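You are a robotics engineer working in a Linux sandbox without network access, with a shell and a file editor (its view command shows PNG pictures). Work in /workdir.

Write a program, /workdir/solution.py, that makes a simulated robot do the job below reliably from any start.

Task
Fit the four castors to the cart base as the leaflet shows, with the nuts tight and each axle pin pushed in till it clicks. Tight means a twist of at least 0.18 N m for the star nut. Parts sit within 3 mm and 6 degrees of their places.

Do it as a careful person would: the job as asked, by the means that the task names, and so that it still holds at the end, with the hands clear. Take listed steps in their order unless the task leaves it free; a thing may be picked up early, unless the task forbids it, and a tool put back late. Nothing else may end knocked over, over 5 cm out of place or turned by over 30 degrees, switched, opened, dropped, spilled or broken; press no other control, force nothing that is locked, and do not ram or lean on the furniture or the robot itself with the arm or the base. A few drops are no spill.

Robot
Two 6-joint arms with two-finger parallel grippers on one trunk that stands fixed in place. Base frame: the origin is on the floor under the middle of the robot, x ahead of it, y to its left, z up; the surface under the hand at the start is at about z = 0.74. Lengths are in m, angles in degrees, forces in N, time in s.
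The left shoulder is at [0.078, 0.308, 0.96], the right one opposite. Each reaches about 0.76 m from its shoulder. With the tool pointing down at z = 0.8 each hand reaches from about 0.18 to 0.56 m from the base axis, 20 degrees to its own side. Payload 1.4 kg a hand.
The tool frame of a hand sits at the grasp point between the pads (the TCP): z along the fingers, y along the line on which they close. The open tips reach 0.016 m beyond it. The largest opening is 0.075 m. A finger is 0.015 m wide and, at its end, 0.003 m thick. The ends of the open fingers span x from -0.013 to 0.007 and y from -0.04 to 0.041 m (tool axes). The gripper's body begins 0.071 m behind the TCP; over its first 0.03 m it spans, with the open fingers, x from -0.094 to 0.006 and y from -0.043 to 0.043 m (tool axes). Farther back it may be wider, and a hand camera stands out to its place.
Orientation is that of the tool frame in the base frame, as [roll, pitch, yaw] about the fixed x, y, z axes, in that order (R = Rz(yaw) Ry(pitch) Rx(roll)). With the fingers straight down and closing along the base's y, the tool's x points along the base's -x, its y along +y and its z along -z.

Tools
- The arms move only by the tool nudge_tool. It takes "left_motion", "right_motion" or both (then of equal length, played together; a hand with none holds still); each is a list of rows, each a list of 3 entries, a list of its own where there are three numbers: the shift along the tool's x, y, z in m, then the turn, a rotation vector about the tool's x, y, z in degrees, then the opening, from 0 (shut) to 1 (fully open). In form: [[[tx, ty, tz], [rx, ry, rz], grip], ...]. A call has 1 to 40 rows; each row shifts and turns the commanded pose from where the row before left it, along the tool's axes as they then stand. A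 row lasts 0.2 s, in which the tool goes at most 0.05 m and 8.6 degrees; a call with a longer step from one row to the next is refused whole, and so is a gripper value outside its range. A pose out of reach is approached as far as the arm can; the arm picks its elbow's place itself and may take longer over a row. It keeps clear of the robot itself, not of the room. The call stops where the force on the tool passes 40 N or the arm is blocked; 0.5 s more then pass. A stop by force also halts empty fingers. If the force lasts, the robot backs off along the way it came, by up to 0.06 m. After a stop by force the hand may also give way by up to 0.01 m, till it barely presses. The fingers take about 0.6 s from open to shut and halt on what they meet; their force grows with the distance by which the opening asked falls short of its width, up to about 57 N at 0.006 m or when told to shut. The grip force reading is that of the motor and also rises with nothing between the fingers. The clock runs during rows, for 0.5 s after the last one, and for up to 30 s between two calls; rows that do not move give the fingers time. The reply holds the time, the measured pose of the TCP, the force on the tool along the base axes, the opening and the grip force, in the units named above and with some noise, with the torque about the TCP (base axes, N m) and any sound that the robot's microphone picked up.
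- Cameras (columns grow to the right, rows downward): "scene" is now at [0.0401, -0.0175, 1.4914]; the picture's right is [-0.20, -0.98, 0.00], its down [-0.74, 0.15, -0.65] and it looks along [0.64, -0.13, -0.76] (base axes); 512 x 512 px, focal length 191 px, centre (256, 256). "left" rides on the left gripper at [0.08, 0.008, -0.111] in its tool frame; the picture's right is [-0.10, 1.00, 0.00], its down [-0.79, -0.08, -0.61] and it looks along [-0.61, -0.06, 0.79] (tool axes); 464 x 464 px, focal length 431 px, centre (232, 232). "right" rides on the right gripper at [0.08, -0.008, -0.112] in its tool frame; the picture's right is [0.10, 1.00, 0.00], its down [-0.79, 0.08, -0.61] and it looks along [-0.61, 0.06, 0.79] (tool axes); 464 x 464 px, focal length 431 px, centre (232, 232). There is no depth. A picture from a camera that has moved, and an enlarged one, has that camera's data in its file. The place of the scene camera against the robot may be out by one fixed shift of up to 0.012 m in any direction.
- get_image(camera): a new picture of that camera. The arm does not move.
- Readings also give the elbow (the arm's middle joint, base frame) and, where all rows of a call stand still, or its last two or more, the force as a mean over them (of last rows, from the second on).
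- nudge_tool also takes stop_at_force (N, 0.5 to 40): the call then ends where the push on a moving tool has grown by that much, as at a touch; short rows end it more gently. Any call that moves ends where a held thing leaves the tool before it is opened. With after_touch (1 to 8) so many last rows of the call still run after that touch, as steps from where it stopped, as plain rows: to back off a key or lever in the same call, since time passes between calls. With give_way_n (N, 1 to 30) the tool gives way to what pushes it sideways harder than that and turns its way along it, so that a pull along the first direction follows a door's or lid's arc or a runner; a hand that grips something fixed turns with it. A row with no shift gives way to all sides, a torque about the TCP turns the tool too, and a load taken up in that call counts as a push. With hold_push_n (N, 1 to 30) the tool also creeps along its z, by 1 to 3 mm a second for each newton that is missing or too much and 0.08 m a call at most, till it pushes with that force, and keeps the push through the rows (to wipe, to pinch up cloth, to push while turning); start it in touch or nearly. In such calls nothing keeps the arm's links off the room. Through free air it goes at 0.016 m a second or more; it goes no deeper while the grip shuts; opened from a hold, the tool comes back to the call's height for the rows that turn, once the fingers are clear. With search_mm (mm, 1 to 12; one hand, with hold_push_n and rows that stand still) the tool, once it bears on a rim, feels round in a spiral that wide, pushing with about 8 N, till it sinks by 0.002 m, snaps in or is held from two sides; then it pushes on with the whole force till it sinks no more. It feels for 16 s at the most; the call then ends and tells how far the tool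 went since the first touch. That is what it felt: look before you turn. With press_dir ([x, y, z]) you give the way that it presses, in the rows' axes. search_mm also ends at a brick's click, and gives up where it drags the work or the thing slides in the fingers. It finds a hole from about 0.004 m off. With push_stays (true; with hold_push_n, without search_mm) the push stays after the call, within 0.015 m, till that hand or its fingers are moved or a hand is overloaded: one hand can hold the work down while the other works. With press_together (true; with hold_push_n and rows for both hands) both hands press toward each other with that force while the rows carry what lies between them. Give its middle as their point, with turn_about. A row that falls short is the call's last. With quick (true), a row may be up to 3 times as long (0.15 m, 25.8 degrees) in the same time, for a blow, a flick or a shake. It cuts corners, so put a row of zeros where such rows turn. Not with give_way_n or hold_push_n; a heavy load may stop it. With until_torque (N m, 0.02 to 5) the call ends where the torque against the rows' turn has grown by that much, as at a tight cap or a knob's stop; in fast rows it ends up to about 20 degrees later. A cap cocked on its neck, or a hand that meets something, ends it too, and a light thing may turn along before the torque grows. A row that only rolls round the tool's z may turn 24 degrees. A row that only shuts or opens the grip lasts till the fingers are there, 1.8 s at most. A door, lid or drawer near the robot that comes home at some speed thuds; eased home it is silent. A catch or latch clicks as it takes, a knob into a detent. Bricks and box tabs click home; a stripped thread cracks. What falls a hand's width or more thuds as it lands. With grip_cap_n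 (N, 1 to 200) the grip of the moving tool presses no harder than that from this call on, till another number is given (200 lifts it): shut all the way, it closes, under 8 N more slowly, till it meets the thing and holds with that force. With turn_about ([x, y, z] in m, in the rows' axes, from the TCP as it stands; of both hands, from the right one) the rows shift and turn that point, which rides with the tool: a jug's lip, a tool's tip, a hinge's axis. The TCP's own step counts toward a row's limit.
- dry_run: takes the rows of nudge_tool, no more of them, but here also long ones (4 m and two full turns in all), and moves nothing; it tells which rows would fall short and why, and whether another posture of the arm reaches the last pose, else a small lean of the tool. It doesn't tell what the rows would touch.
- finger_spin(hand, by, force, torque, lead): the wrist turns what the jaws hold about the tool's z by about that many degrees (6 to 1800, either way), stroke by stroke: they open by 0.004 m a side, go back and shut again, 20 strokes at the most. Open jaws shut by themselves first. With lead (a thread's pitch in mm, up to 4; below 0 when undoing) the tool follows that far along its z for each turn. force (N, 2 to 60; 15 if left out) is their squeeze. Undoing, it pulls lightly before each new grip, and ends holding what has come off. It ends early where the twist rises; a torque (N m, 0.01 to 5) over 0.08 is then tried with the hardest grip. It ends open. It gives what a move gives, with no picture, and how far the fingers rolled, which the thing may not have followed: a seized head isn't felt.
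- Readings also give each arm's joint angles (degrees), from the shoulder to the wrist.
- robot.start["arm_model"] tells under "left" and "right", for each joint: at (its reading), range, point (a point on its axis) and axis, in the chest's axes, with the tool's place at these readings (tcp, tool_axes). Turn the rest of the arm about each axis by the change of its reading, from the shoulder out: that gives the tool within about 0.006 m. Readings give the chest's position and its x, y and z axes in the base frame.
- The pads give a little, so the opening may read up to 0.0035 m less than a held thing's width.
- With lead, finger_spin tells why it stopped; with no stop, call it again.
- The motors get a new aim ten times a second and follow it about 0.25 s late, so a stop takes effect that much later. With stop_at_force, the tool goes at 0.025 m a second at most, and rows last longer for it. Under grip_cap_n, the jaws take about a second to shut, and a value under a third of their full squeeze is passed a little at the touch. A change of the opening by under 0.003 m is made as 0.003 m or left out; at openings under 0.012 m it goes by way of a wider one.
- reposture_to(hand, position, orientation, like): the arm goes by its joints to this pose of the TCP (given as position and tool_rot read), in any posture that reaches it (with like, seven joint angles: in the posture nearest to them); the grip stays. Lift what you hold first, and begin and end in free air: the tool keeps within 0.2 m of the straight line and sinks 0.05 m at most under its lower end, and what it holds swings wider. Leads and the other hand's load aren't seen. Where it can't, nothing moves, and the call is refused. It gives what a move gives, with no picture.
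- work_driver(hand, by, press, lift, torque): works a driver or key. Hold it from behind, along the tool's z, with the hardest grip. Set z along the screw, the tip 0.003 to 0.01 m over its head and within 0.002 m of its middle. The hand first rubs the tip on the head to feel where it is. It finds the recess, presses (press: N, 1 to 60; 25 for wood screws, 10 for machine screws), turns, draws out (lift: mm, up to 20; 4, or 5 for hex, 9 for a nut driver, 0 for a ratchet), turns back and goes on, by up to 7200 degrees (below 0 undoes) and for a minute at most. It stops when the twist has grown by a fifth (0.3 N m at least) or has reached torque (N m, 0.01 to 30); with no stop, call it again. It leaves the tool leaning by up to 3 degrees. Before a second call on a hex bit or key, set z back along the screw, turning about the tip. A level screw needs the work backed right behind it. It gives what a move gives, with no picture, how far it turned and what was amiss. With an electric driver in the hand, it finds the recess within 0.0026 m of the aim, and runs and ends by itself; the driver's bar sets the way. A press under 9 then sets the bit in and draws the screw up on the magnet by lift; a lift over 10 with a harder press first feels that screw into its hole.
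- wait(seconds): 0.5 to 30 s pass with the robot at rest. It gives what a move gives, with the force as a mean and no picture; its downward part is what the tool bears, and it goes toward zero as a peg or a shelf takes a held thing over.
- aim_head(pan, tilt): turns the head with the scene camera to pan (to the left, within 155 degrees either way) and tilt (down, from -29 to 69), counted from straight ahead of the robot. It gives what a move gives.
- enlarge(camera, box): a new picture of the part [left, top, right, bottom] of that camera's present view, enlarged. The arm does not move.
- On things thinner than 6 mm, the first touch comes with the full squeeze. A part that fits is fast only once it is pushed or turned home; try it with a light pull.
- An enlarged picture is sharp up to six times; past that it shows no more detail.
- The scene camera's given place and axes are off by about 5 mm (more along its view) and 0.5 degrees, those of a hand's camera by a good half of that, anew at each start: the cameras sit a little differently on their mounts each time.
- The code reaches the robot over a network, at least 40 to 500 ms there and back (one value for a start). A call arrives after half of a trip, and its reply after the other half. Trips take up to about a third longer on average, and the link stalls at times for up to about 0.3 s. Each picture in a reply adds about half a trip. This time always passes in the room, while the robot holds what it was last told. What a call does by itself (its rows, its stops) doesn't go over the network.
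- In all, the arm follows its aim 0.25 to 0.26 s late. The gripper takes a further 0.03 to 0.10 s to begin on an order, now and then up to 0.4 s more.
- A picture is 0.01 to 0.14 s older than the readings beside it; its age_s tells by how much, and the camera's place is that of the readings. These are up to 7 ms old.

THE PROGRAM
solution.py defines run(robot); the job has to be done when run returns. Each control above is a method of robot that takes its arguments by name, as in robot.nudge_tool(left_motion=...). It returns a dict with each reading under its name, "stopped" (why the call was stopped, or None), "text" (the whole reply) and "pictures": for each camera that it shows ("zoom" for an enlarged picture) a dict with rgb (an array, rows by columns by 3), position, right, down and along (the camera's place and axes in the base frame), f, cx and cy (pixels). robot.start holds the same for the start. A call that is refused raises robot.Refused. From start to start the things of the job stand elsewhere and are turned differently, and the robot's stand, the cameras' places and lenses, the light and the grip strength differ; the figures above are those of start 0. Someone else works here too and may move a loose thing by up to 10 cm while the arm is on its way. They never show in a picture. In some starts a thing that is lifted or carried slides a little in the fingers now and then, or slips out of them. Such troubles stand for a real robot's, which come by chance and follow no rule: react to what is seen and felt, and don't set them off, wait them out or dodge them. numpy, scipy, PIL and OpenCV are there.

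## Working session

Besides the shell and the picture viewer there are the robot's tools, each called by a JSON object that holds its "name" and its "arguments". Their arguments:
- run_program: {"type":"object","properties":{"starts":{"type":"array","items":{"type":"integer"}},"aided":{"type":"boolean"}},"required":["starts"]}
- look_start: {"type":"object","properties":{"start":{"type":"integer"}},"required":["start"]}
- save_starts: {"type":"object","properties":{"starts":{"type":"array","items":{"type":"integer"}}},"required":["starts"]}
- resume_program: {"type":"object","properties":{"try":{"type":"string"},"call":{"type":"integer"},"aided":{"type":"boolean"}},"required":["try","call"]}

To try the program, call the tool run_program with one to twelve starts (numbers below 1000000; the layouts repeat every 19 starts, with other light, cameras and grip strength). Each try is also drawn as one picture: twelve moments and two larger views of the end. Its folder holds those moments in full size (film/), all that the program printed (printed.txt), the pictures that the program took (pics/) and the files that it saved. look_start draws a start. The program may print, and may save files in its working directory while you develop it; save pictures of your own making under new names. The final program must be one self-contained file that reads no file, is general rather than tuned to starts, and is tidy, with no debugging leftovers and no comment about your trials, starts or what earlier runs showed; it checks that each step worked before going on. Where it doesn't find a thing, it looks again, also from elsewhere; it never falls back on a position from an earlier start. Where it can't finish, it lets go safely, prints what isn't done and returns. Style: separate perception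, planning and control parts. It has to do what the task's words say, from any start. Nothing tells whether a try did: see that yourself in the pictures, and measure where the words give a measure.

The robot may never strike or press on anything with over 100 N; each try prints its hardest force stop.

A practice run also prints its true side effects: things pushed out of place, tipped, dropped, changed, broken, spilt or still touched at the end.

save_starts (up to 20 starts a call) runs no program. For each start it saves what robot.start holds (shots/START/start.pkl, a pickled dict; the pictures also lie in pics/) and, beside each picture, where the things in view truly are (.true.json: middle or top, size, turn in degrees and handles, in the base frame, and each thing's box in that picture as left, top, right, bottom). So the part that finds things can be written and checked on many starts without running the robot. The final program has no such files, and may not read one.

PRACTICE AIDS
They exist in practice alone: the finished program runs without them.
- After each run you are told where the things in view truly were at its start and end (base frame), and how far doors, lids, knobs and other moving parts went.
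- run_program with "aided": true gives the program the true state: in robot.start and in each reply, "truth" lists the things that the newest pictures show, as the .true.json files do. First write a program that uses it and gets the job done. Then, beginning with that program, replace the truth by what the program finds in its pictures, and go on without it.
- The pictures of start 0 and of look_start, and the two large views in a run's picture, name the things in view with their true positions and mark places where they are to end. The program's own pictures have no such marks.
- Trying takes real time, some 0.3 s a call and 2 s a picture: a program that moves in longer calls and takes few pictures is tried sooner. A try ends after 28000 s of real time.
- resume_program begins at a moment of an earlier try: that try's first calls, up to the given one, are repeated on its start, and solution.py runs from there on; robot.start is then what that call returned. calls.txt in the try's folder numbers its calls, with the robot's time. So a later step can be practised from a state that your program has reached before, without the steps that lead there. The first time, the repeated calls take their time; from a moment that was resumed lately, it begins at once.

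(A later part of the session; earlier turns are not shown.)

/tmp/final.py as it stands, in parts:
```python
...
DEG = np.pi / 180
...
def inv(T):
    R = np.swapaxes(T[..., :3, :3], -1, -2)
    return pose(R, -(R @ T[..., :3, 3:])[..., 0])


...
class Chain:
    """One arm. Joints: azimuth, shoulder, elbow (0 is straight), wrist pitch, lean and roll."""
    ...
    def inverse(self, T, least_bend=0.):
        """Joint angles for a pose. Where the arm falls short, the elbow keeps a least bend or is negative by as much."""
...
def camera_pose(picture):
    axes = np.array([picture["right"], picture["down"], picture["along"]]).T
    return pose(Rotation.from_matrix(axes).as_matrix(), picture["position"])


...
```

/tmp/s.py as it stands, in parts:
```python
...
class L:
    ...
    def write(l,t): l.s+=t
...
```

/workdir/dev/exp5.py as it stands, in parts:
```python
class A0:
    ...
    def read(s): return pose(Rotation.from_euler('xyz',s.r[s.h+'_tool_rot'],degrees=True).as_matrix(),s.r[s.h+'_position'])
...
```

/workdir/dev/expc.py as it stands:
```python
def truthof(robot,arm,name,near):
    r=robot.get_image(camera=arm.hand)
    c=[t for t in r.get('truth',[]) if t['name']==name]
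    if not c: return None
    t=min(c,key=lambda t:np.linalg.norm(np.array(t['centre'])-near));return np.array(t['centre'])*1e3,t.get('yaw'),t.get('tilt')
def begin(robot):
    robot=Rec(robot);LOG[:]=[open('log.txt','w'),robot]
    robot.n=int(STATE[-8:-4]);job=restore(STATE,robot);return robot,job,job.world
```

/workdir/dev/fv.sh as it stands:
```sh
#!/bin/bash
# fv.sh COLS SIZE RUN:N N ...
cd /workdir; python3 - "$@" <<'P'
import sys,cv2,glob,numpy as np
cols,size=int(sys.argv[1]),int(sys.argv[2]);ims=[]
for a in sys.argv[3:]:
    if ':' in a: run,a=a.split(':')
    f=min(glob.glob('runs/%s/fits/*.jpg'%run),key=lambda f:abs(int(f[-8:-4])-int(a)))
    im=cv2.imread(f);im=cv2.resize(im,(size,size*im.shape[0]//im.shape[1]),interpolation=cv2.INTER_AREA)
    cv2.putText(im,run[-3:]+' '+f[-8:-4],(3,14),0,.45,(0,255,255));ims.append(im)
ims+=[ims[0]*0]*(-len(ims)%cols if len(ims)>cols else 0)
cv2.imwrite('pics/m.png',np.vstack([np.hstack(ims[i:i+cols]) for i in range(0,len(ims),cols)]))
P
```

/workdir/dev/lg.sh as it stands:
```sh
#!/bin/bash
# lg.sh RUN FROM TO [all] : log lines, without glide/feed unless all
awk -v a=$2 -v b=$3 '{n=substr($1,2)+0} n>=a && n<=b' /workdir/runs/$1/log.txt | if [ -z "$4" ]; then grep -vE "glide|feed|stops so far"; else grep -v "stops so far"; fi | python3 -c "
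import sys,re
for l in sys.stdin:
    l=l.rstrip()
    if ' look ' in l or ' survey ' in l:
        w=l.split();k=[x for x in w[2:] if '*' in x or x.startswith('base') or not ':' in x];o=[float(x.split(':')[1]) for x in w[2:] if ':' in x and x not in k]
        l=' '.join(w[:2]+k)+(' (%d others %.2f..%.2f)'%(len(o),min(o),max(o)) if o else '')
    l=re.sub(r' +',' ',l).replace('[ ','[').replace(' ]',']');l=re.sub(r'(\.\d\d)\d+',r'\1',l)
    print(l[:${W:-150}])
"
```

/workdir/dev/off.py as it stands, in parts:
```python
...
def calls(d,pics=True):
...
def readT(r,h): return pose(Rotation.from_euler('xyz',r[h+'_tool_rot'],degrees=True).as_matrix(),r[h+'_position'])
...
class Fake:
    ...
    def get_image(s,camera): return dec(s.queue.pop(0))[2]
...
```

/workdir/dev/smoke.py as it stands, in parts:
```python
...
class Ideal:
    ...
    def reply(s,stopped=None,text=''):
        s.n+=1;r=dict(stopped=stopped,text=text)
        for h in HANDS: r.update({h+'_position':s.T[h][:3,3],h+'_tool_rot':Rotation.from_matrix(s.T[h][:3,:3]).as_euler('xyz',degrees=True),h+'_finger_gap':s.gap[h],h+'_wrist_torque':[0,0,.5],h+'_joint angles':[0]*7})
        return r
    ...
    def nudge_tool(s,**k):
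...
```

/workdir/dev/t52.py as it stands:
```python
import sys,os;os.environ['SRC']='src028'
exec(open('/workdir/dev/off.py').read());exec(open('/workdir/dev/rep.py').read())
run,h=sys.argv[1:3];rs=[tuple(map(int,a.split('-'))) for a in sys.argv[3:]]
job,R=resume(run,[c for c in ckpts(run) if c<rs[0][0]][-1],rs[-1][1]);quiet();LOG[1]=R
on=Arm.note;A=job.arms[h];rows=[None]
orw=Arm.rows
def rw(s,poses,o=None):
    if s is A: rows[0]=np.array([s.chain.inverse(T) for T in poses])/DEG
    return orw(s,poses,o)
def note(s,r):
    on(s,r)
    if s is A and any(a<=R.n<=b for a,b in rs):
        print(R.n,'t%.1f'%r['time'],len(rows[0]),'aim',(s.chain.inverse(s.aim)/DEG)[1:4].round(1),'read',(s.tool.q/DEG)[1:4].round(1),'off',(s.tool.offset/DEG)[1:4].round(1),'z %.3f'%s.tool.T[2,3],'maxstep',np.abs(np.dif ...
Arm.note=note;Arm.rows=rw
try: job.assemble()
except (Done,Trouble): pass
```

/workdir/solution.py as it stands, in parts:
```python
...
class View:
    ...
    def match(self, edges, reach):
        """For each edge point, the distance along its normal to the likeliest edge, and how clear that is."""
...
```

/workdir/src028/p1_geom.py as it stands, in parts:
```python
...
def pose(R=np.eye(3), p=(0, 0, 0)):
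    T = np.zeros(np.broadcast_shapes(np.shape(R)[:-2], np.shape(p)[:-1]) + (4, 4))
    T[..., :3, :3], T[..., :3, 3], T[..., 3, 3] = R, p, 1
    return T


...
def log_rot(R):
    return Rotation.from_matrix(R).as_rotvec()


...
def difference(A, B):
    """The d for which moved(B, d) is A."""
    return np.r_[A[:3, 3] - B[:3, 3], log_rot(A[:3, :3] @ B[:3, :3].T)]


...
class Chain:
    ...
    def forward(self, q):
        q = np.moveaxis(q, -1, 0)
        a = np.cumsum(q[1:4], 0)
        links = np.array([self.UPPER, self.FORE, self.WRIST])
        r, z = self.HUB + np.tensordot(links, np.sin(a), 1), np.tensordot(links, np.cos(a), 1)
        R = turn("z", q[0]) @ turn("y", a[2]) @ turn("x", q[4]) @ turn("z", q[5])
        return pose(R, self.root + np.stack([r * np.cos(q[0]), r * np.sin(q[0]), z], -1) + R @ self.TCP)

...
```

```bash
cd /workdir; python3 - <<'E'
exec(open('/workdir/dev/off.py').read())
np.set_printoptions(precision=4,suppress=True,linewidth=200)
C=calls('028_start135',False)
ch=Chain(C[0][2],'right')
mount=inv(readT(C[0][2],'right'))@camera_pose(C[0][2]['pictures']['right'])
for n in [972,974,987,994,996,1006,1008,1015,1017,1030,1032,1039,1041,1048,1050]:
    r=C[n][2];p=C[n+1][2]
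    if 'right' not in p.get('pictures',{}): continue
    T=camera_pose(p['pictures']['right'])@inv(mount)
    print(n,'reply',(ch.inverse(readT(r,'right'))/DEG).round(1),'pic',(ch.inverse(T)/DEG).round(1),p['pictures']['right'].get('age_s'),[k for k in p if k not in('pictures','text','stopped')], p.get('time'))
print(C[1016][2]['text'])
print(C[1015][2]['text'])
E
python3 dev/t52.py 028_start135 right 1006-1008 1015-1022 1039-1041 1048-1050
```

```text
972 reply [ 4.  52.4 36.5 68.1 -0.3 -1.4] pic [ 4.  52.2 36.6 68.  -0.3 -1.4] 0.04 ['taken'] None
974 reply [  5.   81.3  14.4  38.4  -2.5 -11.1] pic [  5.1  80.9  15.3  38.   -2.6 -11.1] 0.031 ['taken'] None
987 reply [ 4.  51.  39.9 65.7  0.1 -1.6] pic [ 4.1 50.8 40.3 65.6  0.1 -1.6] 0.05 ['taken'] None
994 reply [15.  52.6 29.9 78.6 15.9 31.2] pic [15.  52.4 30.6 78.3 15.9 31.2] 0.024 ['taken'] None
996 reply [  5.5  86.1   3.   44.3  -2.2 -10.9] pic [  5.5  85.5   5.1  43.3  -2.3 -11. ] 0.049 ['taken'] None
1006 reply [ 3.4 50.1 40.5 66.4 -0.1 -1. ] pic [ 3.5 50.1 40.4 66.4 -0.1 -0.9] 0.033 ['taken'] None
1008 reply [  4.9  77.8  19.9  34.9  -1.7 -10.4] pic [  4.9  77.6  20.3  34.4  -1.6 -10.4] 0.022 ['taken'] None
1015 reply [ -7.4  58.1  22.6  82.9 -15.4 -33.3] pic [ -7.5  58.2  22.5  82.9 -15.4 -33.3] 0.019 ['taken'] None
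1017 reply [10.  78.4 15.8 37.  -6.7  3.2] pic [10.  77.9 16.7 36.4 -6.7  3.2] 0.022 ['taken'] None
1030 reply [11.2 48.9 43.4 64.8  0.  -0.7] pic [11.2 48.8 43.5 64.9 -0.  -0.7] 0.045 ['taken'] None
1032 reply [ 6.3 84.9 24.8  6.6 17.8 96.4] pic [ 6.5 84.9 24.8  6.1 17.8 96.4] 0.025 ['taken'] None
1039 reply [ 4.5 57.5 23.  77.4 -0.  -1. ] pic [ 4.5 57.3 23.4 77.   0.  -1. ] 0.038 ['taken'] None
1041 reply [13.1 77.8 18.2 35.5  0.1 -8.5] pic [13.2 77.6 18.4 35.2  0.2 -8.5] 0.029 ['taken'] None
1048 reply [11.6 51.6 36.  69.  -0.1 -0.3] pic [11.6 51.5 36.2 69.  -0.2 -0.3] 0.037 ['taken'] None
1050 reply [  6.7  73.9  25.8  28.9  -0.6 -17.8] pic [  6.7  73.8  26.2  28.8  -0.6 -17.8] 0.038 ['taken'] None
taken
time: 1474.0
left_position: [0.1643, 0.3767, 0.9428]
left_tool_rot: [-178.3, -1.9, -141.5]
left_ft_force: [-0.5, -0.5, 0.5]
left_mean force: [-0.09, -0.21, 0.34]
left_wrist_torque: [0.04, 0.0, -0.02]
left_finger_gap: 0.0428
left_grip_force: 0.0
left_joint angles: [-38.5, -19.8, 0.0, 129.7, 72.0, 88.3, 0.1]
left_elbow: [0.0058, 0.257, 1.208]
right_position: [0.5838, -0.3474, 0.8986]
right_tool_rot: [176.4, 22.0, -152.6]
right_ft_force: [4.3, -0.7, 1.4]
right_mean force: [-0.06, 0.21, 0.01]
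right_wrist_torque: [0.01, 0.06, -0.02]
right_finger_gap: 0.0698
right_grip_force: 0.1
right_joint angles: [-7.4, 58.1, 0.0, 36.4, 69.2, 74.6, -33.3]
right_elbow: [0.3021, -0.3319, 1.099]
right joints allow a turn about the tool's z of: [150.0, -80.0]
chest position: [0.0, -0.0, 0.96]
chest axes: [[1.0, 0.0, 0.0], [0.0, 1.0, 0.0], [0.0, 0.0, 1.0]]
head pan, tilt: [0.0, 56.0]
stops so far: 1
1006 t1451.0 16 aim [51.7 39.3 66.4] read [50.1 40.5 66.4] off [-0.5  0.7 -5.6] z 0.895 maxstep [6. 9. 4.]
1008 t1455.4 8 aim [77.8 18.4 35. ] read [77.8 19.9 34.9] off [-0.5  0.7 -5.6] z 0.804 maxstep [8. 9. 6.]
1015 t1474.0 15 aim [56.2 25.  81.2] read [58.1 22.6 82.9] off [-0.5  0.7 -5.6] z 0.904 maxstep [ 8. 14.  4.]
1017 t1481.3 10 aim [78.1 17.5 35.9] read [78.4 15.8 37. ] off [-0.5  0.7 -5.6] z 0.821 maxstep [4. 6. 7.]
1019 t1482.9 3 aim [80.5 19.1 31.8] read [78.7 21.6 30.6] off [-0.5  0.7 -5.6] z 0.794 maxstep [1. 1. 1.]
1020 t1483.9 2 aim [82.4 17.4 32.3] read [80.3 20.5 30.4] off [-0.5  0.7 -5.6] z 0.783 maxstep [1. 1. 0.]
1021 t1484.7 1 aim [83.1 16.5 32.1] read [83.4 16.3 33.2] off [-0.5  0.7 -5.6] z 0.769 maxstep 
1022 t1485.6 2 aim [82.9 18.5 30.8] read [82.  19.7 30.2] off [-0.5  0.7 -5.6] z 0.770 maxstep [0. 1. 1.]
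1039 t1522.3 17 aim [56.5 24.  76.9] read [57.5 23.  77.4] off [-0.5  0.7 -5.6] z 0.911 maxstep [ 7. 13.  4.]
1041 t1529.0 8 aim [77.4 18.7 34.9] read [77.8 18.2 35.5] off [-0.5  0.7 -5.6] z 0.814 maxstep [6. 5. 8.]
1048 t1546.2 17 aim [52.1 37.3 68.4] read [51.6 36.  69. ] off [-0.5  0.6 -5.9] z 0.905 maxstep [6. 9. 4.]
1050 t1551.2 8 aim [74.8 25.8 29.6] read [73.9 25.8 28.9] off [-0.6  0.7 -5.5] z 0.825 maxstep [6. 6. 8.]
```

```bash
cd /workdir; dev/fv.sh 3 400 028_start135:1007 028_start135:1040 028_start135:1016 028_start135:988 028_start135:1031 028_start135:1049
```

```text
(no output)
```

View /workdir/pics/m.png

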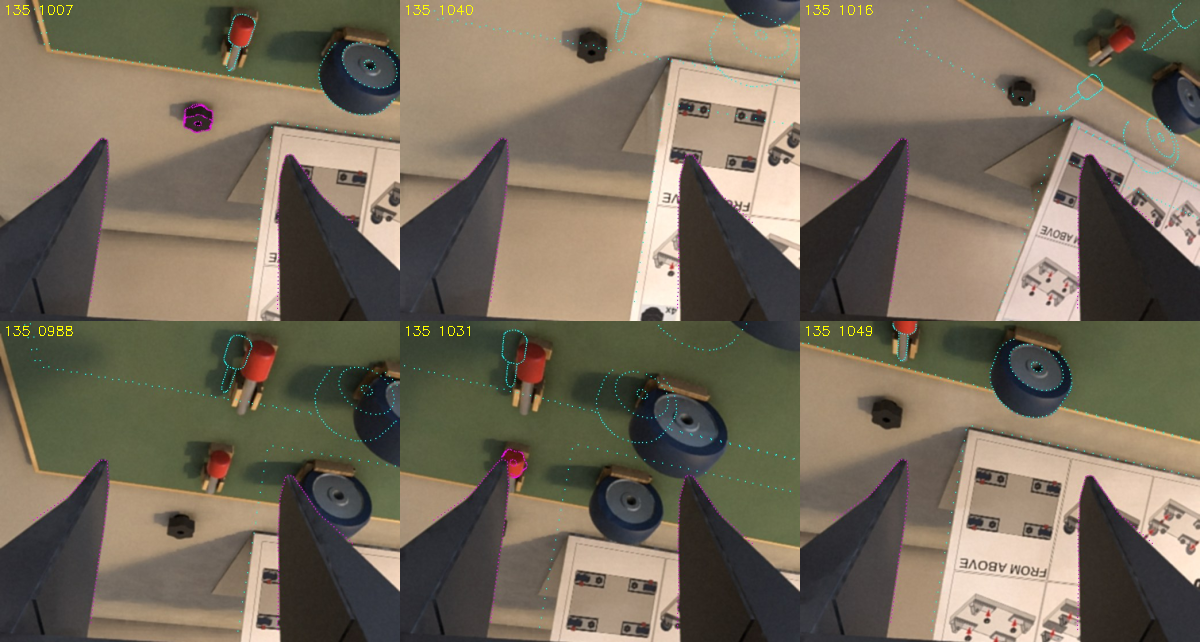

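```bash
cd /workdir; ls runs/028_start135 | head -20; grep -n -E "^ *(1013|1014|1015|1016|1017)\b" runs/028_start135/calls.txt | cut -c1-200; cat dev/expb.sh; cat dev/rec.py | head -60
```

```text
calls.pkl
calls.txt
calls01.pkl
calls02.pkl
film
film.png
fits
log.txt
pics
printed.txt
solution.py
state_0047.pkl
state_0096.pkl
state_0137.pkl
state_0194.pkl
state_0240.pkl
state_0288.pkl
state_0327.pkl
state_0366.pkl
state_0441.pkl
1013:1013 1462.9 s enlarge
1014:1014 1463.0 s enlarge
1015:1015 1474.0 s nudge_tool
1016:1016 1474.0 s get_image
1017:1017 1481.3 s nudge_tool
#!/bin/bash
# expb.sh FILE STATE
cd /workdir; cat src/p*.py dev/rec.py dev/dbg.py > solution.py; echo "KINDS=STEPS;SITES=None;STATE='/workdir/runs/$2.pkl'" >> solution.py; sed '/^def run/,$d' dev/main.py >> solution.py; cat dev/expc.py $1 >> solution.py; python3 -m py_compile solution.py


# ---- development only
import pickle, time, sys
np.set_printoptions(precision=2, suppress=True, linewidth=200)
CAP=[3200,9000]
class Rec:
    def __init__(s, robot):
        s._r = robot; s.start = robot.start; s.Refused = robot.Refused
        s.f = open('calls.pkl', 'wb'); s.n = s.chunk = 0; s.t0 = time.time()
        s._put('start', {}, robot.start)
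    def _put(s, name, kw, r):
        r = dict(r)
        if r.get('pictures'):
            r['pictures'] = {k: dict(v, rgb=cv2.imencode('.png', np.ascontiguousarray(v['rgb']))[1].tobytes()) for k, v in r['pictures'].items()}
        if s.f.tell() > 3e7: s.chunk += 1; s.f.close(); s.f = open('calls%02d.pkl' % s.chunk, 'wb')
        pickle.dump((name, kw, r, time.time() - s.t0), s.f); s.f.flush()
    def __getattr__(s, name):
        fn = getattr(s._r, name)
        def call(**kw):
            if s.n > CAP[0] or time.time() - s.t0 > CAP[1]: raise SystemError('cap')
            r = fn(**kw); s.n += 1; TRUTH['t'] = r.get('truth') or TRUTH.get('t'); s._put(name, kw, r); return r
        return call
```

```bash
cd /workdir; cat > dev/exp_osc.py <<'E'
import numpy as np, cv2, time
def run(robot):
    ims=[]
    def shot(tag):
        p=robot.get_image(camera='right')['pictures']['right']
        g=cv2.cvtColor(np.ascontiguousarray(p['rgb']),cv2.COLOR_RGB2GRAY)
        ims.append((tag,g,np.degrees(np.arcsin(p['along'][2])),p.get('age_s')))
    def rd(r): return ' t%.2f j%s F%s'%(r['time'],r['right_joint angles'][1:5],r['right_ft_force'])
    for k in range(4): shot('now%d'%k)
    for k in range(10):
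        r=robot.wait(seconds=.5 if k<6 else 2); shot('wait%d'%k+rd(r))
    r=robot.nudge_tool(right_motion=[[[0,0,0],[0,0,0],.93]]*5); shot('still'+rd(r))
    r=robot.nudge_tool(right_motion=[[[0,0,-.002],[0,0,0],.93]]); shot('2mm'+rd(r))
    shot('again')
    r=robot.wait(seconds=3); shot('last'+rd(r))
    ref=ims[-1][1]
    m=ref<50; m[150:]=0
    for tag,g,pitch,age in ims:
        d=(g<45).astype(np.uint8); d[175:]=0; d[:,330:]=0
        n,l,st,c=cv2.connectedComponentsWithStats(d)
        print(tag,'pitch %.1f age %s'%(pitch,age),[(c[i].round(0).tolist(),int(st[i,-1])) for i in range(1,n) if st[i,-1]>150])
    W=np.vstack([np.hstack([cv2.resize(i[1],(150,150)) for i in ims[k:k+6]]) for k in (0,6,12)])
    cv2.imwrite('osc.png',W)
E
cp dev/exp_osc.py solution.py
```

```text
(no output)
```

{"name": "resume_program", "arguments": {"try": "028_start135", "call": 1015}}

```text
start 135: the program ran to its end; ended at 1498 s after 31 calls; force stops 0; side effects: none; picture: runs/029_start135/film.png
truly, at the start (base frame, m): cart base middle [0.554, 0.081, 0.773], turned 85.0 degrees; bumper pad middle [0.392, 0.448, 0.753], turned -90.0 degrees; castor fork middle [0.392, 0.31, 0.771], turned -90.0 degrees; castor wheel middle [0.392, -0.151, 0.776], turned -90.0 degrees; bumper pad middle [0.474, 0.448, 0.753], turned -90.0 degrees; castor fork middle [0.474, 0.31, 0.771], turned -90.0 degrees; castor wheel middle [0.474, -0.151, 0.776], turned -90.0 degrees; bumper pad middle [0.556, 0.448, 0.753], turned -90.0 degrees; castor fork middle [0.556, 0.31, 0.771], turned -90.0 degrees; castor wheel middle [0.556, -0.151, 0.776], turned -90.0 degrees; bumper pad middle [0.656, 0.413, 0.753], turned 172.0 degrees; castor fork middle [0.638,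 0.31, 0.771], turned -90.0 degrees; castor wheel middle [0.638, -0.151, 0.776], turned -90.0 degrees; star nut middle [0.434, -0.364, 0.757], turned 140.0 degrees; axle pin middle [0.397, -0.235, 0.763], turned -90.0 degrees; star nut middle [0.52, -0.401, 0.748], turned 77.0 degrees
truly, at the end (base frame, m): cart base middle [0.404, 0.086, 0.773], turned 90.0 degrees; bumper pad middle [0.481, -0.011, 0.779], turned 90.0 degrees; castor fork middle [0.481, -0.016, 0.805], turned 91.0 degrees; castor wheel middle [0.392, -0.151, 0.776], turned -90.0 degrees; bumper pad middle [0.482, 0.183, 0.779], turned -91.0 degrees; castor fork middle [0.482, 0.187, 0.805], turned -89.0 degrees; castor wheel middle [0.474, -0.151, 0.776], turned -90.0 degrees; bumper pad middle [0.324, -0.011, 0.779], turned -90.0 degrees; castor fork middle [0.326, -0.016, 0.805], turned 89.0 degrees; castor wheel middle [0.556, -0.151, 0.776], turned -90.0 degrees; bumper pad middle [0.327, 0.184, 0.779], turned 90.0 degrees; castor fork middle [0.327, 0.189, 0.805], turned -91.0 degrees; castor wheel middle [0.638, -0.151, 0.776], turned -90.0 degrees; star nut middle [0.482, 0.153, 0.795], turned 172.0 degrees; axle pin middle [0.397, -0.236, 0.763], turned -88.0 degrees; star nut middle [0.325, 0.019, 0.795], turned -63.0 degrees
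now0 pitch -29.9 age 0.019 [([256.0, 108.0], 755)]
now1 pitch -29.7 age 0.019 [([323.0, 50.0], 230), ([253.0, 112.0], 809), ([294.0, 153.0], 165), ([116.0, 168.0], 153)]
now2 pitch -29.7 age 0.042 [([325.0, 54.0], 168), ([252.0, 116.0], 789)]
now3 pitch -29.5 age 0.018 [([249.0, 120.0], 597)]
wait0 t1475.40 j[58.2, 0.0, 36.6, 68.7] F[4.0, -0.7, 1.2] pitch -29.8 age 0.041 [([127.0, 19.0], 281), ([313.0, 98.0], 920), ([228.0, 161.0], 701)]
wait1 t1476.60 j[58.2, 0.0, 36.6, 68.7] F[3.2, -1.4, 0.7] pitch -29.8 age 0.034 [([127.0, 18.0], 295), ([312.0, 97.0], 1007), ([227.0, 161.0], 711)]
wait2 t1477.70 j[58.2, 0.0, 36.6, 68.7] F[4.4, -0.5, 0.1] pitch -29.8 age 0.037 [([127.0, 18.0], 309), ([312.0, 98.0], 1021), ([227.0, 161.0], 712)]
wait3 t1478.80 j[58.2, 0.0, 36.7, 68.7] F[3.5, -0.4, 0.6] pitch -29.8 age 0.05 [([127.0, 18.0], 317), ([312.0, 97.0], 1097), ([227.0, 161.0], 715), ([116.0, 168.0], 152)]
wait4 t1480.00 j[58.2, 0.0, 36.7, 68.7] F[3.0, -0.6, 0.8] pitch -29.8 age 0.03 [([127.0, 18.0], 340), ([311.0, 97.0], 1140), ([227.0, 161.0], 717), ([116.0, 168.0], 165)]
wait5 t1481.10 j[58.2, 0.0, 36.7, 68.7] F[2.9, -1.3, 0.2] pitch -29.8 age 0.033 [([127.0, 18.0], 321), ([312.0, 97.0], 1095), ([227.0, 161.0], 717), ([116.0, 168.0], 152)]
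wait6 t1483.80 j[58.1, 0.0, 36.7, 68.7] F[3.2, -0.3, 0.4] pitch -29.8 age 0.041 [([127.0, 18.0], 325), ([312.0, 97.0], 1101), ([227.0, 161.0], 714), ([116.0, 168.0], 161)]
wait7 t1486.40 j[58.1, 0.0, 36.8, 68.7] F[3.0, -0.2, 0.9] pitch -29.8 age 0.039 [([126.0, 18.0], 327), ([311.0, 97.0], 1098), ([227.0, 161.0], 713), ([116.0, 168.0], 155)]
wait8 t1489.10 j[58.1, 0.0, 36.8, 68.7] F[2.2, -0.6, 1.4] pitch -29.8 age 0.038 [([126.0, 19.0], 272), ([313.0, 98.0], 848), ([227.0, 161.0], 673)]
wait9 t1491.70 j[58.1, 0.0, 36.8, 68.7] F[3.0, -0.4, 0.3] pitch -29.8 age 0.049 [([126.0, 19.0], 272), ([312.0, 98.0], 926), ([227.0, 161.0], 686)]
still t1493.30 j[58.1, 0.0, 36.8, 68.7] F[3.1, -0.4, 0.8] pitch -29.8 age 0.047 [([126.0, 19.0], 283), ([312.0, 98.0], 898), ([227.0, 161.0], 698)]
2mm t1494.30 j[57.4, 0.0, 37.7, 68.3] F[2.2, 0.0, -0.5] pitch -29.7 age 0.047 [([125.0, 18.0], 333), ([312.0, 95.0], 1071), ([227.0, 160.0], 711), ([116.0, 168.0], 154)]
again pitch -29.7 age 0.037 [([126.0, 18.0], 241), ([313.0, 96.0], 738), ([227.0, 160.0], 655)]
last t1498.00 j[57.4, 0.0, 37.7, 68.3] F[1.9, 0.4, 0.7] pitch -29.7 age 0.022 [([125.0, 18.0], 306), ([312.0, 95.0], 999), ([227.0, 160.0], 699)]
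```

```bash
cd /workdir; cat > dev/exp_osc2.py <<'E'

def run(robot):
    ch=Chain(START,'right')
    S={'aim':np.array([-7.5,56.2,25.,81.2,-15.4,-33.3])*DEG}
    def rows(qs):
        out=[]
        for q in qs:
            st=inv(ch.forward(S['aim']))@ch.forward(q);S['aim']=q
            out.append([st[:3,3].tolist(),(log_rot(st[:3,:3])/DEG).tolist(),.93])
        return out
    def paced(q,stride=.035,tw=7.5,js=999):
        a=S['aim'];J=np.linspace(a,q,41);P=ch.forward(J)
        d=np.array([difference(x,y) for x,y in zip(P[1:],P)])
        t=np.r_[0,np.cumsum(np.max([np.linalg.norm(d[:,:3],axis=1)/stride,np.linalg.norm(d[:,3:],axis=1)/tw/DEG,np.abs(np.diff(J,axis=0)).max(1)/js/DEG],0)+1e-9)]
        k=np.linspace(0,t[-1],int(t[-1])+2)[1:]
        return list(np.array([np.interp(k,t,c) for c in J.T]).T)
    def go(qs):
        R=rows(qs)
        for i in range(0,len(R),40): r=robot.nudge_tool(right_motion=R[i:i+40])
        if r['stopped']: print('STOPPED',r['stopped']); S['aim']=ch.inverse(read_pose(r,'right'))
        return r
    def shot():
        p=robot.get_image(camera='right')['pictures']['right']
        return cv2.cvtColor(np.ascontiguousarray(p['rgb']),cv2.COLOR_RGB2GRAY),np.degrees(np.arcsin(p['along'][2]))
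    def flow(a,b):
        o=cv2.ORB_create(800,fastThreshold=8);m=np.zeros_like(a);m[:175]=1;m[:,150:300]=1
        (k1,d1),(k2,d2)=o.detectAndCompute(a,m),o.detectAndCompute(b,m)
        if d1 is None or d2 is None: return None
        M=sorted(cv2.BFMatcher(cv2.NORM_HAMMING,True).match(d1,d2),key=lambda x:x.distance)[:60]
        return np.median([np.subtract(k1[x.queryIdx].pt,k2[x.trainIdx].pt) for x in M],0).round(1)
    def test(tag,qs):
        r=go(qs);a,pa=shot();w=robot.wait(seconds=1.);b,pb=shot()
        print(tag,len(qs),'shift',flow(a,b),'pitch %.1f->%.1f'%(pa,pb),'lag',((S['aim']-ch.inverse(read_pose(r,'right')))/DEG).round(1)[1:4],((S['aim']-ch.inverse(read_pose(w,'right')))/DEG).round(1)[1:4],'F',r['right_ft_force'],r['right_wrist_torque'],w['right_ft_force'],flush=True)
    robot.wait(seconds=1)
    park=np.array([-36,-10,110,88,0,0.])*DEG;van=np.array([4.5,56.5,24,76.9,0,-1])*DEG;van2=np.array([4,51,40,66,0,-1])*DEG
    hov=np.array([6,74.8,22,33,-1,-11])*DEG
    for tag,kw,still in (('normal',{},0),('still2',{},2),('still5',{},5),('js6',dict(js=6),0),('js4',dict(js=4),0)):
        go(paced(park));robot.wait(seconds=.5)
        test('van '+tag,paced(van,**kw)+[van]*still)
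        test('hov '+tag,paced(hov,**kw)+[hov]*still)
        test('van2 '+tag,paced(van2,**kw)+[van2]*still)
    go(paced(hov));robot.wait(seconds=1)
    q=hov
    for d in ([0,1,-1,0,0,0],[0,1,1,-2,0,0],[0,-1,-2,3,0,0],[0,.5,0,-.5,0,0],[0,-1,2,-1,0,0]):
        q=q+np.array(d)*DEG;test('nudge %s'%d,paced(q,.008))
E
python3 - <<'E'
exec(open('/workdir/dev/off.py').read())
s=calls('028_start135',False)[0][2]
src=open('/workdir/src/p1_geom.py').read()
src+="\nSTART=%r\n"%{'arm_model':{'right':{'point':np.array(s['arm_model']['right']['point']).tolist()}},'chest position':list(s['chest position'])}
src+='''
def read_pose(reply, hand):
    return pose(Rotation.from_euler("xyz", reply[hand + "_tool_rot"], degrees=True).as_matrix(), reply[hand + "_position"])
'''
open('/workdir/solution.py','w').write(src+open('/workdir/dev/exp_osc2.py').read())
E
head -20 src/p1_geom.py; python3 -m py_compile solution.py
```

```text
"""Fits four castors to a cart base: pads, forks, star nuts, wheels and axle pins."""
from collections import Counter
from contextlib import suppress
from copy import copy
from itertools import combinations, product

import cv2
import numpy as np
from scipy.spatial import ConvexHull
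from scipy.spatial.transform import Rotation

MM = 1e-3
DEG = np.pi / 180
HANDS = ("left", "right")


# ---------------------------------------------------------------- geometry

def turn(axis, angle):
    """Rotation matrix about a coordinate axis; the angle may be an array."""
```

{"name": "resume_program", "arguments": {"try": "028_start135", "call": 1015}}

```text
start 135: the program ran to its end; ended at 1582 s after 93 calls; force stops 0; side effects: none; picture: runs/030_start135/film.png
truly, at the start (base frame, m): cart base middle [0.554, 0.081, 0.773], turned 85.0 degrees; bumper pad middle [0.392, 0.448, 0.753], turned -90.0 degrees; castor fork middle [0.392, 0.31, 0.771], turned -90.0 degrees; castor wheel middle [0.392, -0.151, 0.776], turned -90.0 degrees; bumper pad middle [0.474, 0.448, 0.753], turned -90.0 degrees; castor fork middle [0.474, 0.31, 0.771], turned -90.0 degrees; castor wheel middle [0.474, -0.151, 0.776], turned -90.0 degrees; bumper pad middle [0.556, 0.448, 0.753], turned -90.0 degrees; castor fork middle [0.556, 0.31, 0.771], turned -90.0 degrees; castor wheel middle [0.556, -0.151, 0.776], turned -90.0 degrees; bumper pad middle [0.656, 0.413, 0.753], turned 172.0 degrees; castor fork middle [0.638, 0.31, 0.771], turned -90.0 degrees; castor wheel middle [0.638, -0.151, 0.776], turned -90.0 degrees; star nut middle [0.434, -0.364, 0.757], turned 140.0 degrees; axle pin middle [0.397, -0.235, 0.763], turned -90.0 degrees; star nut middle [0.52, -0.401, 0.748], turned 77.0 degrees
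truly, at the end (base frame, m): cart base middle [0.404, 0.086, 0.773], turned 90.0 degrees; bumper pad middle [0.481, -0.011, 0.779], turned 90.0 degrees; castor fork middle [0.481, -0.016, 0.805], turned 91.0 degrees; castor wheel middle [0.392, -0.151, 0.776], turned -90.0 degrees; bumper pad middle [0.482, 0.183, 0.779], turned -91.0 degrees; castor fork middle [0.482, 0.187, 0.805], turned -89.0 degrees; castor wheel middle [0.474, -0.151, 0.776], turned -90.0 degrees; bumper pad middle [0.324, -0.011, 0.779], turned -90.0 degrees; castor fork middle [0.326, -0.016, 0.805], turned 89.0 degrees; castor wheel middle [0.556, -0.151, 0.776], turned -90.0 degrees; bumper pad middle [0.327, 0.184, 0.779], turned 90.0 degrees; castor fork middle [0.327, 0.189, 0.805], turned -91.0 degrees; castor wheel middle [0.638, -0.151, 0.776], turned -90.0 degrees; star nut middle [0.482, 0.153, 0.795], turned 172.0 degrees; axle pin middle [0.397, -0.236, 0.763], turned -88.0 degrees; star nut middle [0.325, 0.019, 0.795], turned -63.0 degrees
.03] [-1.5, -0.1, -1.9]
van still2 16 shift [  4. -47.] pitch -28.9->-29.7 lag [-1.1  3.  -1.2] [-0.8  1.6 -0.8] F [1.0, 0.2, 0.7] [0.02, 0.02, 0.04] [1.5, 0.3, 0.8]
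hov still2 7 shift [ 2. -5.] pitch -2.2->-2.5 lag [-1.   3.4 -1.7] [-0.5  1.9 -0.9] F [1.4, 0.3, 0.4] [0.0, 0.0, -0.02] [0.1, -0.4, 1.1]
van2 still2 7 shift [-7. 64.] pitch -31.1->-30.6 lag [-1.2 -1.5  0.7] [-1.4 -0.6  0.6] F [-1.1, 0.6, -1.6] [0.01, -0.03, -0.01] [-0.9, -0.8, -0.7]
van still5 19 shift [  2. -22.] pitch -30.2->-30.6 lag [-1.7  3.  -1.8] [-1.6  2.5 -1.7] F [4.0, 1.0, 1.1] [0.02, 0.04, 0.02] [2.6, 0.6, 0.6]
hov still5 10 shift [0. 0.] pitch -2.3->-2.3 lag [ 1.1 -0.6  0.2] [ 1.1 -0.7  0.3] F [-0.5, -0.3, 0.5] [0.02, -0.02, 0.01] [0.0, 0.8, 0.9]
van2 still5 10 shift [0. 1.] pitch -30.5->-30.5 lag [-0.6 -1.4  0.7] [-0.5 -1.6  0.9] F [-1.1, 0.2, -0.3] [0.02, 0.01, 0.01] [-1.3, -0.4, -1.1]
van js6 15 shift [  4. -41.] pitch -30.1->-29.2 lag [ 1.1 -1.2 -0.8] [ 1.1 -0.7  0.1] F [-2.9, -0.5, -0.4] [-0.04, 0.05, -0.01] [1.8, 0.2, 1.4]
hov js6 8 shift [ 0.  -0.5] pitch -2.1->-2.1 lag [ 0.1  1.9 -1.1] [-0.1  2.3 -1.4] F [0.1, -0.4, 0.5] [0.01, 0.06, -0.02] [0.5, 0.7, 0.6]
van2 js6 6 shift [-7.5 73. ] pitch -30.3->-30.6 lag [-1.  -0.5  1. ] [-1.1 -0.6  0.3] F [-1.8, -0.9, -0.8] [0.04, -0.03, 0.04] [-0.5, -0.3, -1.0]
van js4 22 shift [  3. -26.] pitch -28.3->-28.5 lag [ 0.8  0.7 -0.2] [ 0.9 -0.   0.3] F [2.8, -0.1, 1.9] [-0.03, 0.09, 0.03] [1.1, -0.1, 0.8]
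hov js4 11 shift [0. 0.] pitch -2.8->-2.8 lag [-0.2  1.3 -1.2] [-0.1  1.3 -1. ] F [-3.1, 0.1, 0.9] [0.0, 0.01, 0.0] [1.8, 0.8, 0.7]
van2 js4 9 shift [-2. 18.] pitch -30.9->-30.4 lag [-1.  -0.7  0.3] [-1.  -0.2  0.1] F [-2.3, -0.6, -1.2] [-0.01, -0.05, 0.05] [-0.7, 0.3, -0.6]
nudge [0, 1, -1, 0, 0, 0] 1 shift [0. 0.] pitch -3.1->-3.1 lag [-0.6  1.8 -1.3] [-0.6  1.7 -1.2] F [1.3, 0.1, -0.1] [-0.02, -0.01, -0.04] [0.2, 0.8, -0.4]
nudge [0, 1, 1, -2, 0, 0] 2 shift [0. 0.] pitch -2.8->-2.8 lag [ 0.8 -0.  -0.6] [ 0.8 -0.  -0.6] F [-1.5, -0.2, 0.8] [0.01, 0.03, -0.05] [-2.4, -0.1, 1.3]
nudge [0, -1, -2, 3, 0, 0] 3 shift [0. 0.] pitch -3.4->-3.5 lag [-1.1  0.6  0. ] [-1.1  0.6  0. ] F [2.0, 0.0, 1.0] [-0.01, -0.01, -0.03] [1.1, -0.4, 0.6]
nudge [0, 0.5, 0, -0.5, 0, 0] 1 shift [0. 0.] pitch -3.4->-3.4 lag [-1.2  1.9 -1. ] [-1.4  2.2 -1.3] F [1.4, 0.0, -0.6] [-0.01, 0.04, 0.0] [1.9, 0.7, -0.4]
nudge [0, -1, 2, -1, 0, 0] 1 shift [-1.  2.] pitch -4.1->-4.0 lag [-0.9  0.2 -0.1] [-1.   0.1 -0.2] F [-1.7, 0.8, 0.0] [-0.04, -0.01, 0.0] [-3.1, -0.2, -0.9]
```

```bash
cd /workdir; W=150 dev/lg.sh 028_start135 1056 1200 | head -60; dev/fv.sh 4 330 028_start135:975 028_start135:980 028_start135:1051 028_start135:1056
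```

```text
[1056] look (1 others 0.29..0.29)
[1060] gripped nut gap 0.0 short 1.4
[1062] TROUBLE the fingers did not get hold of the nut
[1065] look nut*:0.70 (3 others 0.63..0.68)
[1065] grab nut [0.78 -0.23 0.75] inf None
[1065] stretch -0.2 right [0. 58. 90.] 0.01 0.05 7.29
[1067] look nut*:0.60
[1067] hover change [3.43 1.14 -0.3 0. 0.03 -0.]
[1072] adopt nut 1 0 [0.4 0.41 0.]
[1072] look nut*:0.61
[1072] TROUBLE things look different from near by
[1075] look nut*:0.53 (3 others 0.62..0.67)
[1075] grab nut [0.78 -0.22 0.74] inf None
[1075] stretch 0.4 right [18. 64. -50.] 0.02 0.05 6.98
[1077] adopt nut 1 1 [0.14 0.1 0.09 0.08 0.05 -0.15 -0.19]
[1077] look nut*:0.00
[1077] TROUBLE the nut is no longer where it was
[1082] adopt nut 1 1 [0.18 0.34 0.19 0.19 0.18 0. 0.]
[1082] survey base:0.79 lost ['nut'] (20 others 0.47..0.88)
[1084] adopt nut 1 0 [0.52]
[1084] look nut*:0.72 (3 others 0.47..0.63)
[1084] grab nut [0.78 -0.23 0.75] inf None
[1084] stretch 0.1 right [0. 58. 90.] 0.01 0.05 7.88
[1086] adopt nut 1 0 [0.4 0.14 0.13]
[1086] look nut*:0.61
[1086] hover change [9.11 -1.58 0.15 -0.02 -0.15 0.]
[1089] HEARD stopped in row 2 (right hand): the arm was blocked; the commanded pose is now the measured one ['stopped in row 2 (right hand): the arm w
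[1090] adopt nut 1 1 [0. 0. 0. 0. -0.04 -0.19 -0.2]
[1090] look nut*:0.00
[1090] TROUBLE the nut is no longer where it was
[1091] HEARD stopped in row 2 (right hand): the arm was blocked; the commanded pose is now the measured one ['stopped in row 2 (right hand): the arm w
[1091] TROUBLE the hand was stopped as it rose
[1092] resumed [-0.03 1. 0.08 1.12 -0.04 0.01]
[1097] adopt nut 1 1 [0.4 0.09 0.35 0.19 0. 0. -0.27]
[1097] survey base:0.79 lost ['nut'] (20 others 0.46..0.88)
[1099] adopt nut 1 0 [0.5]
[1099] look nut*:0.70 (3 others 0.53..0.69)
[1099] grab nut [0.78 -0.23 0.75] inf None
[1099] stretch 0.1 right [0. 58. 90.] 0.01 0.05 7.69
[1101] look nut*:0.61
[1101] hover change [3.07 0.72 -0.26 0.01 -0.01 0.]
[1106] adopt nut 1 0 [0.41 -0.03 0.04 0.04 0. 0.]
[1106] look nut*:0.61
[1106] TROUBLE things look different from near by
[1106] FAILED things look different from near by
```

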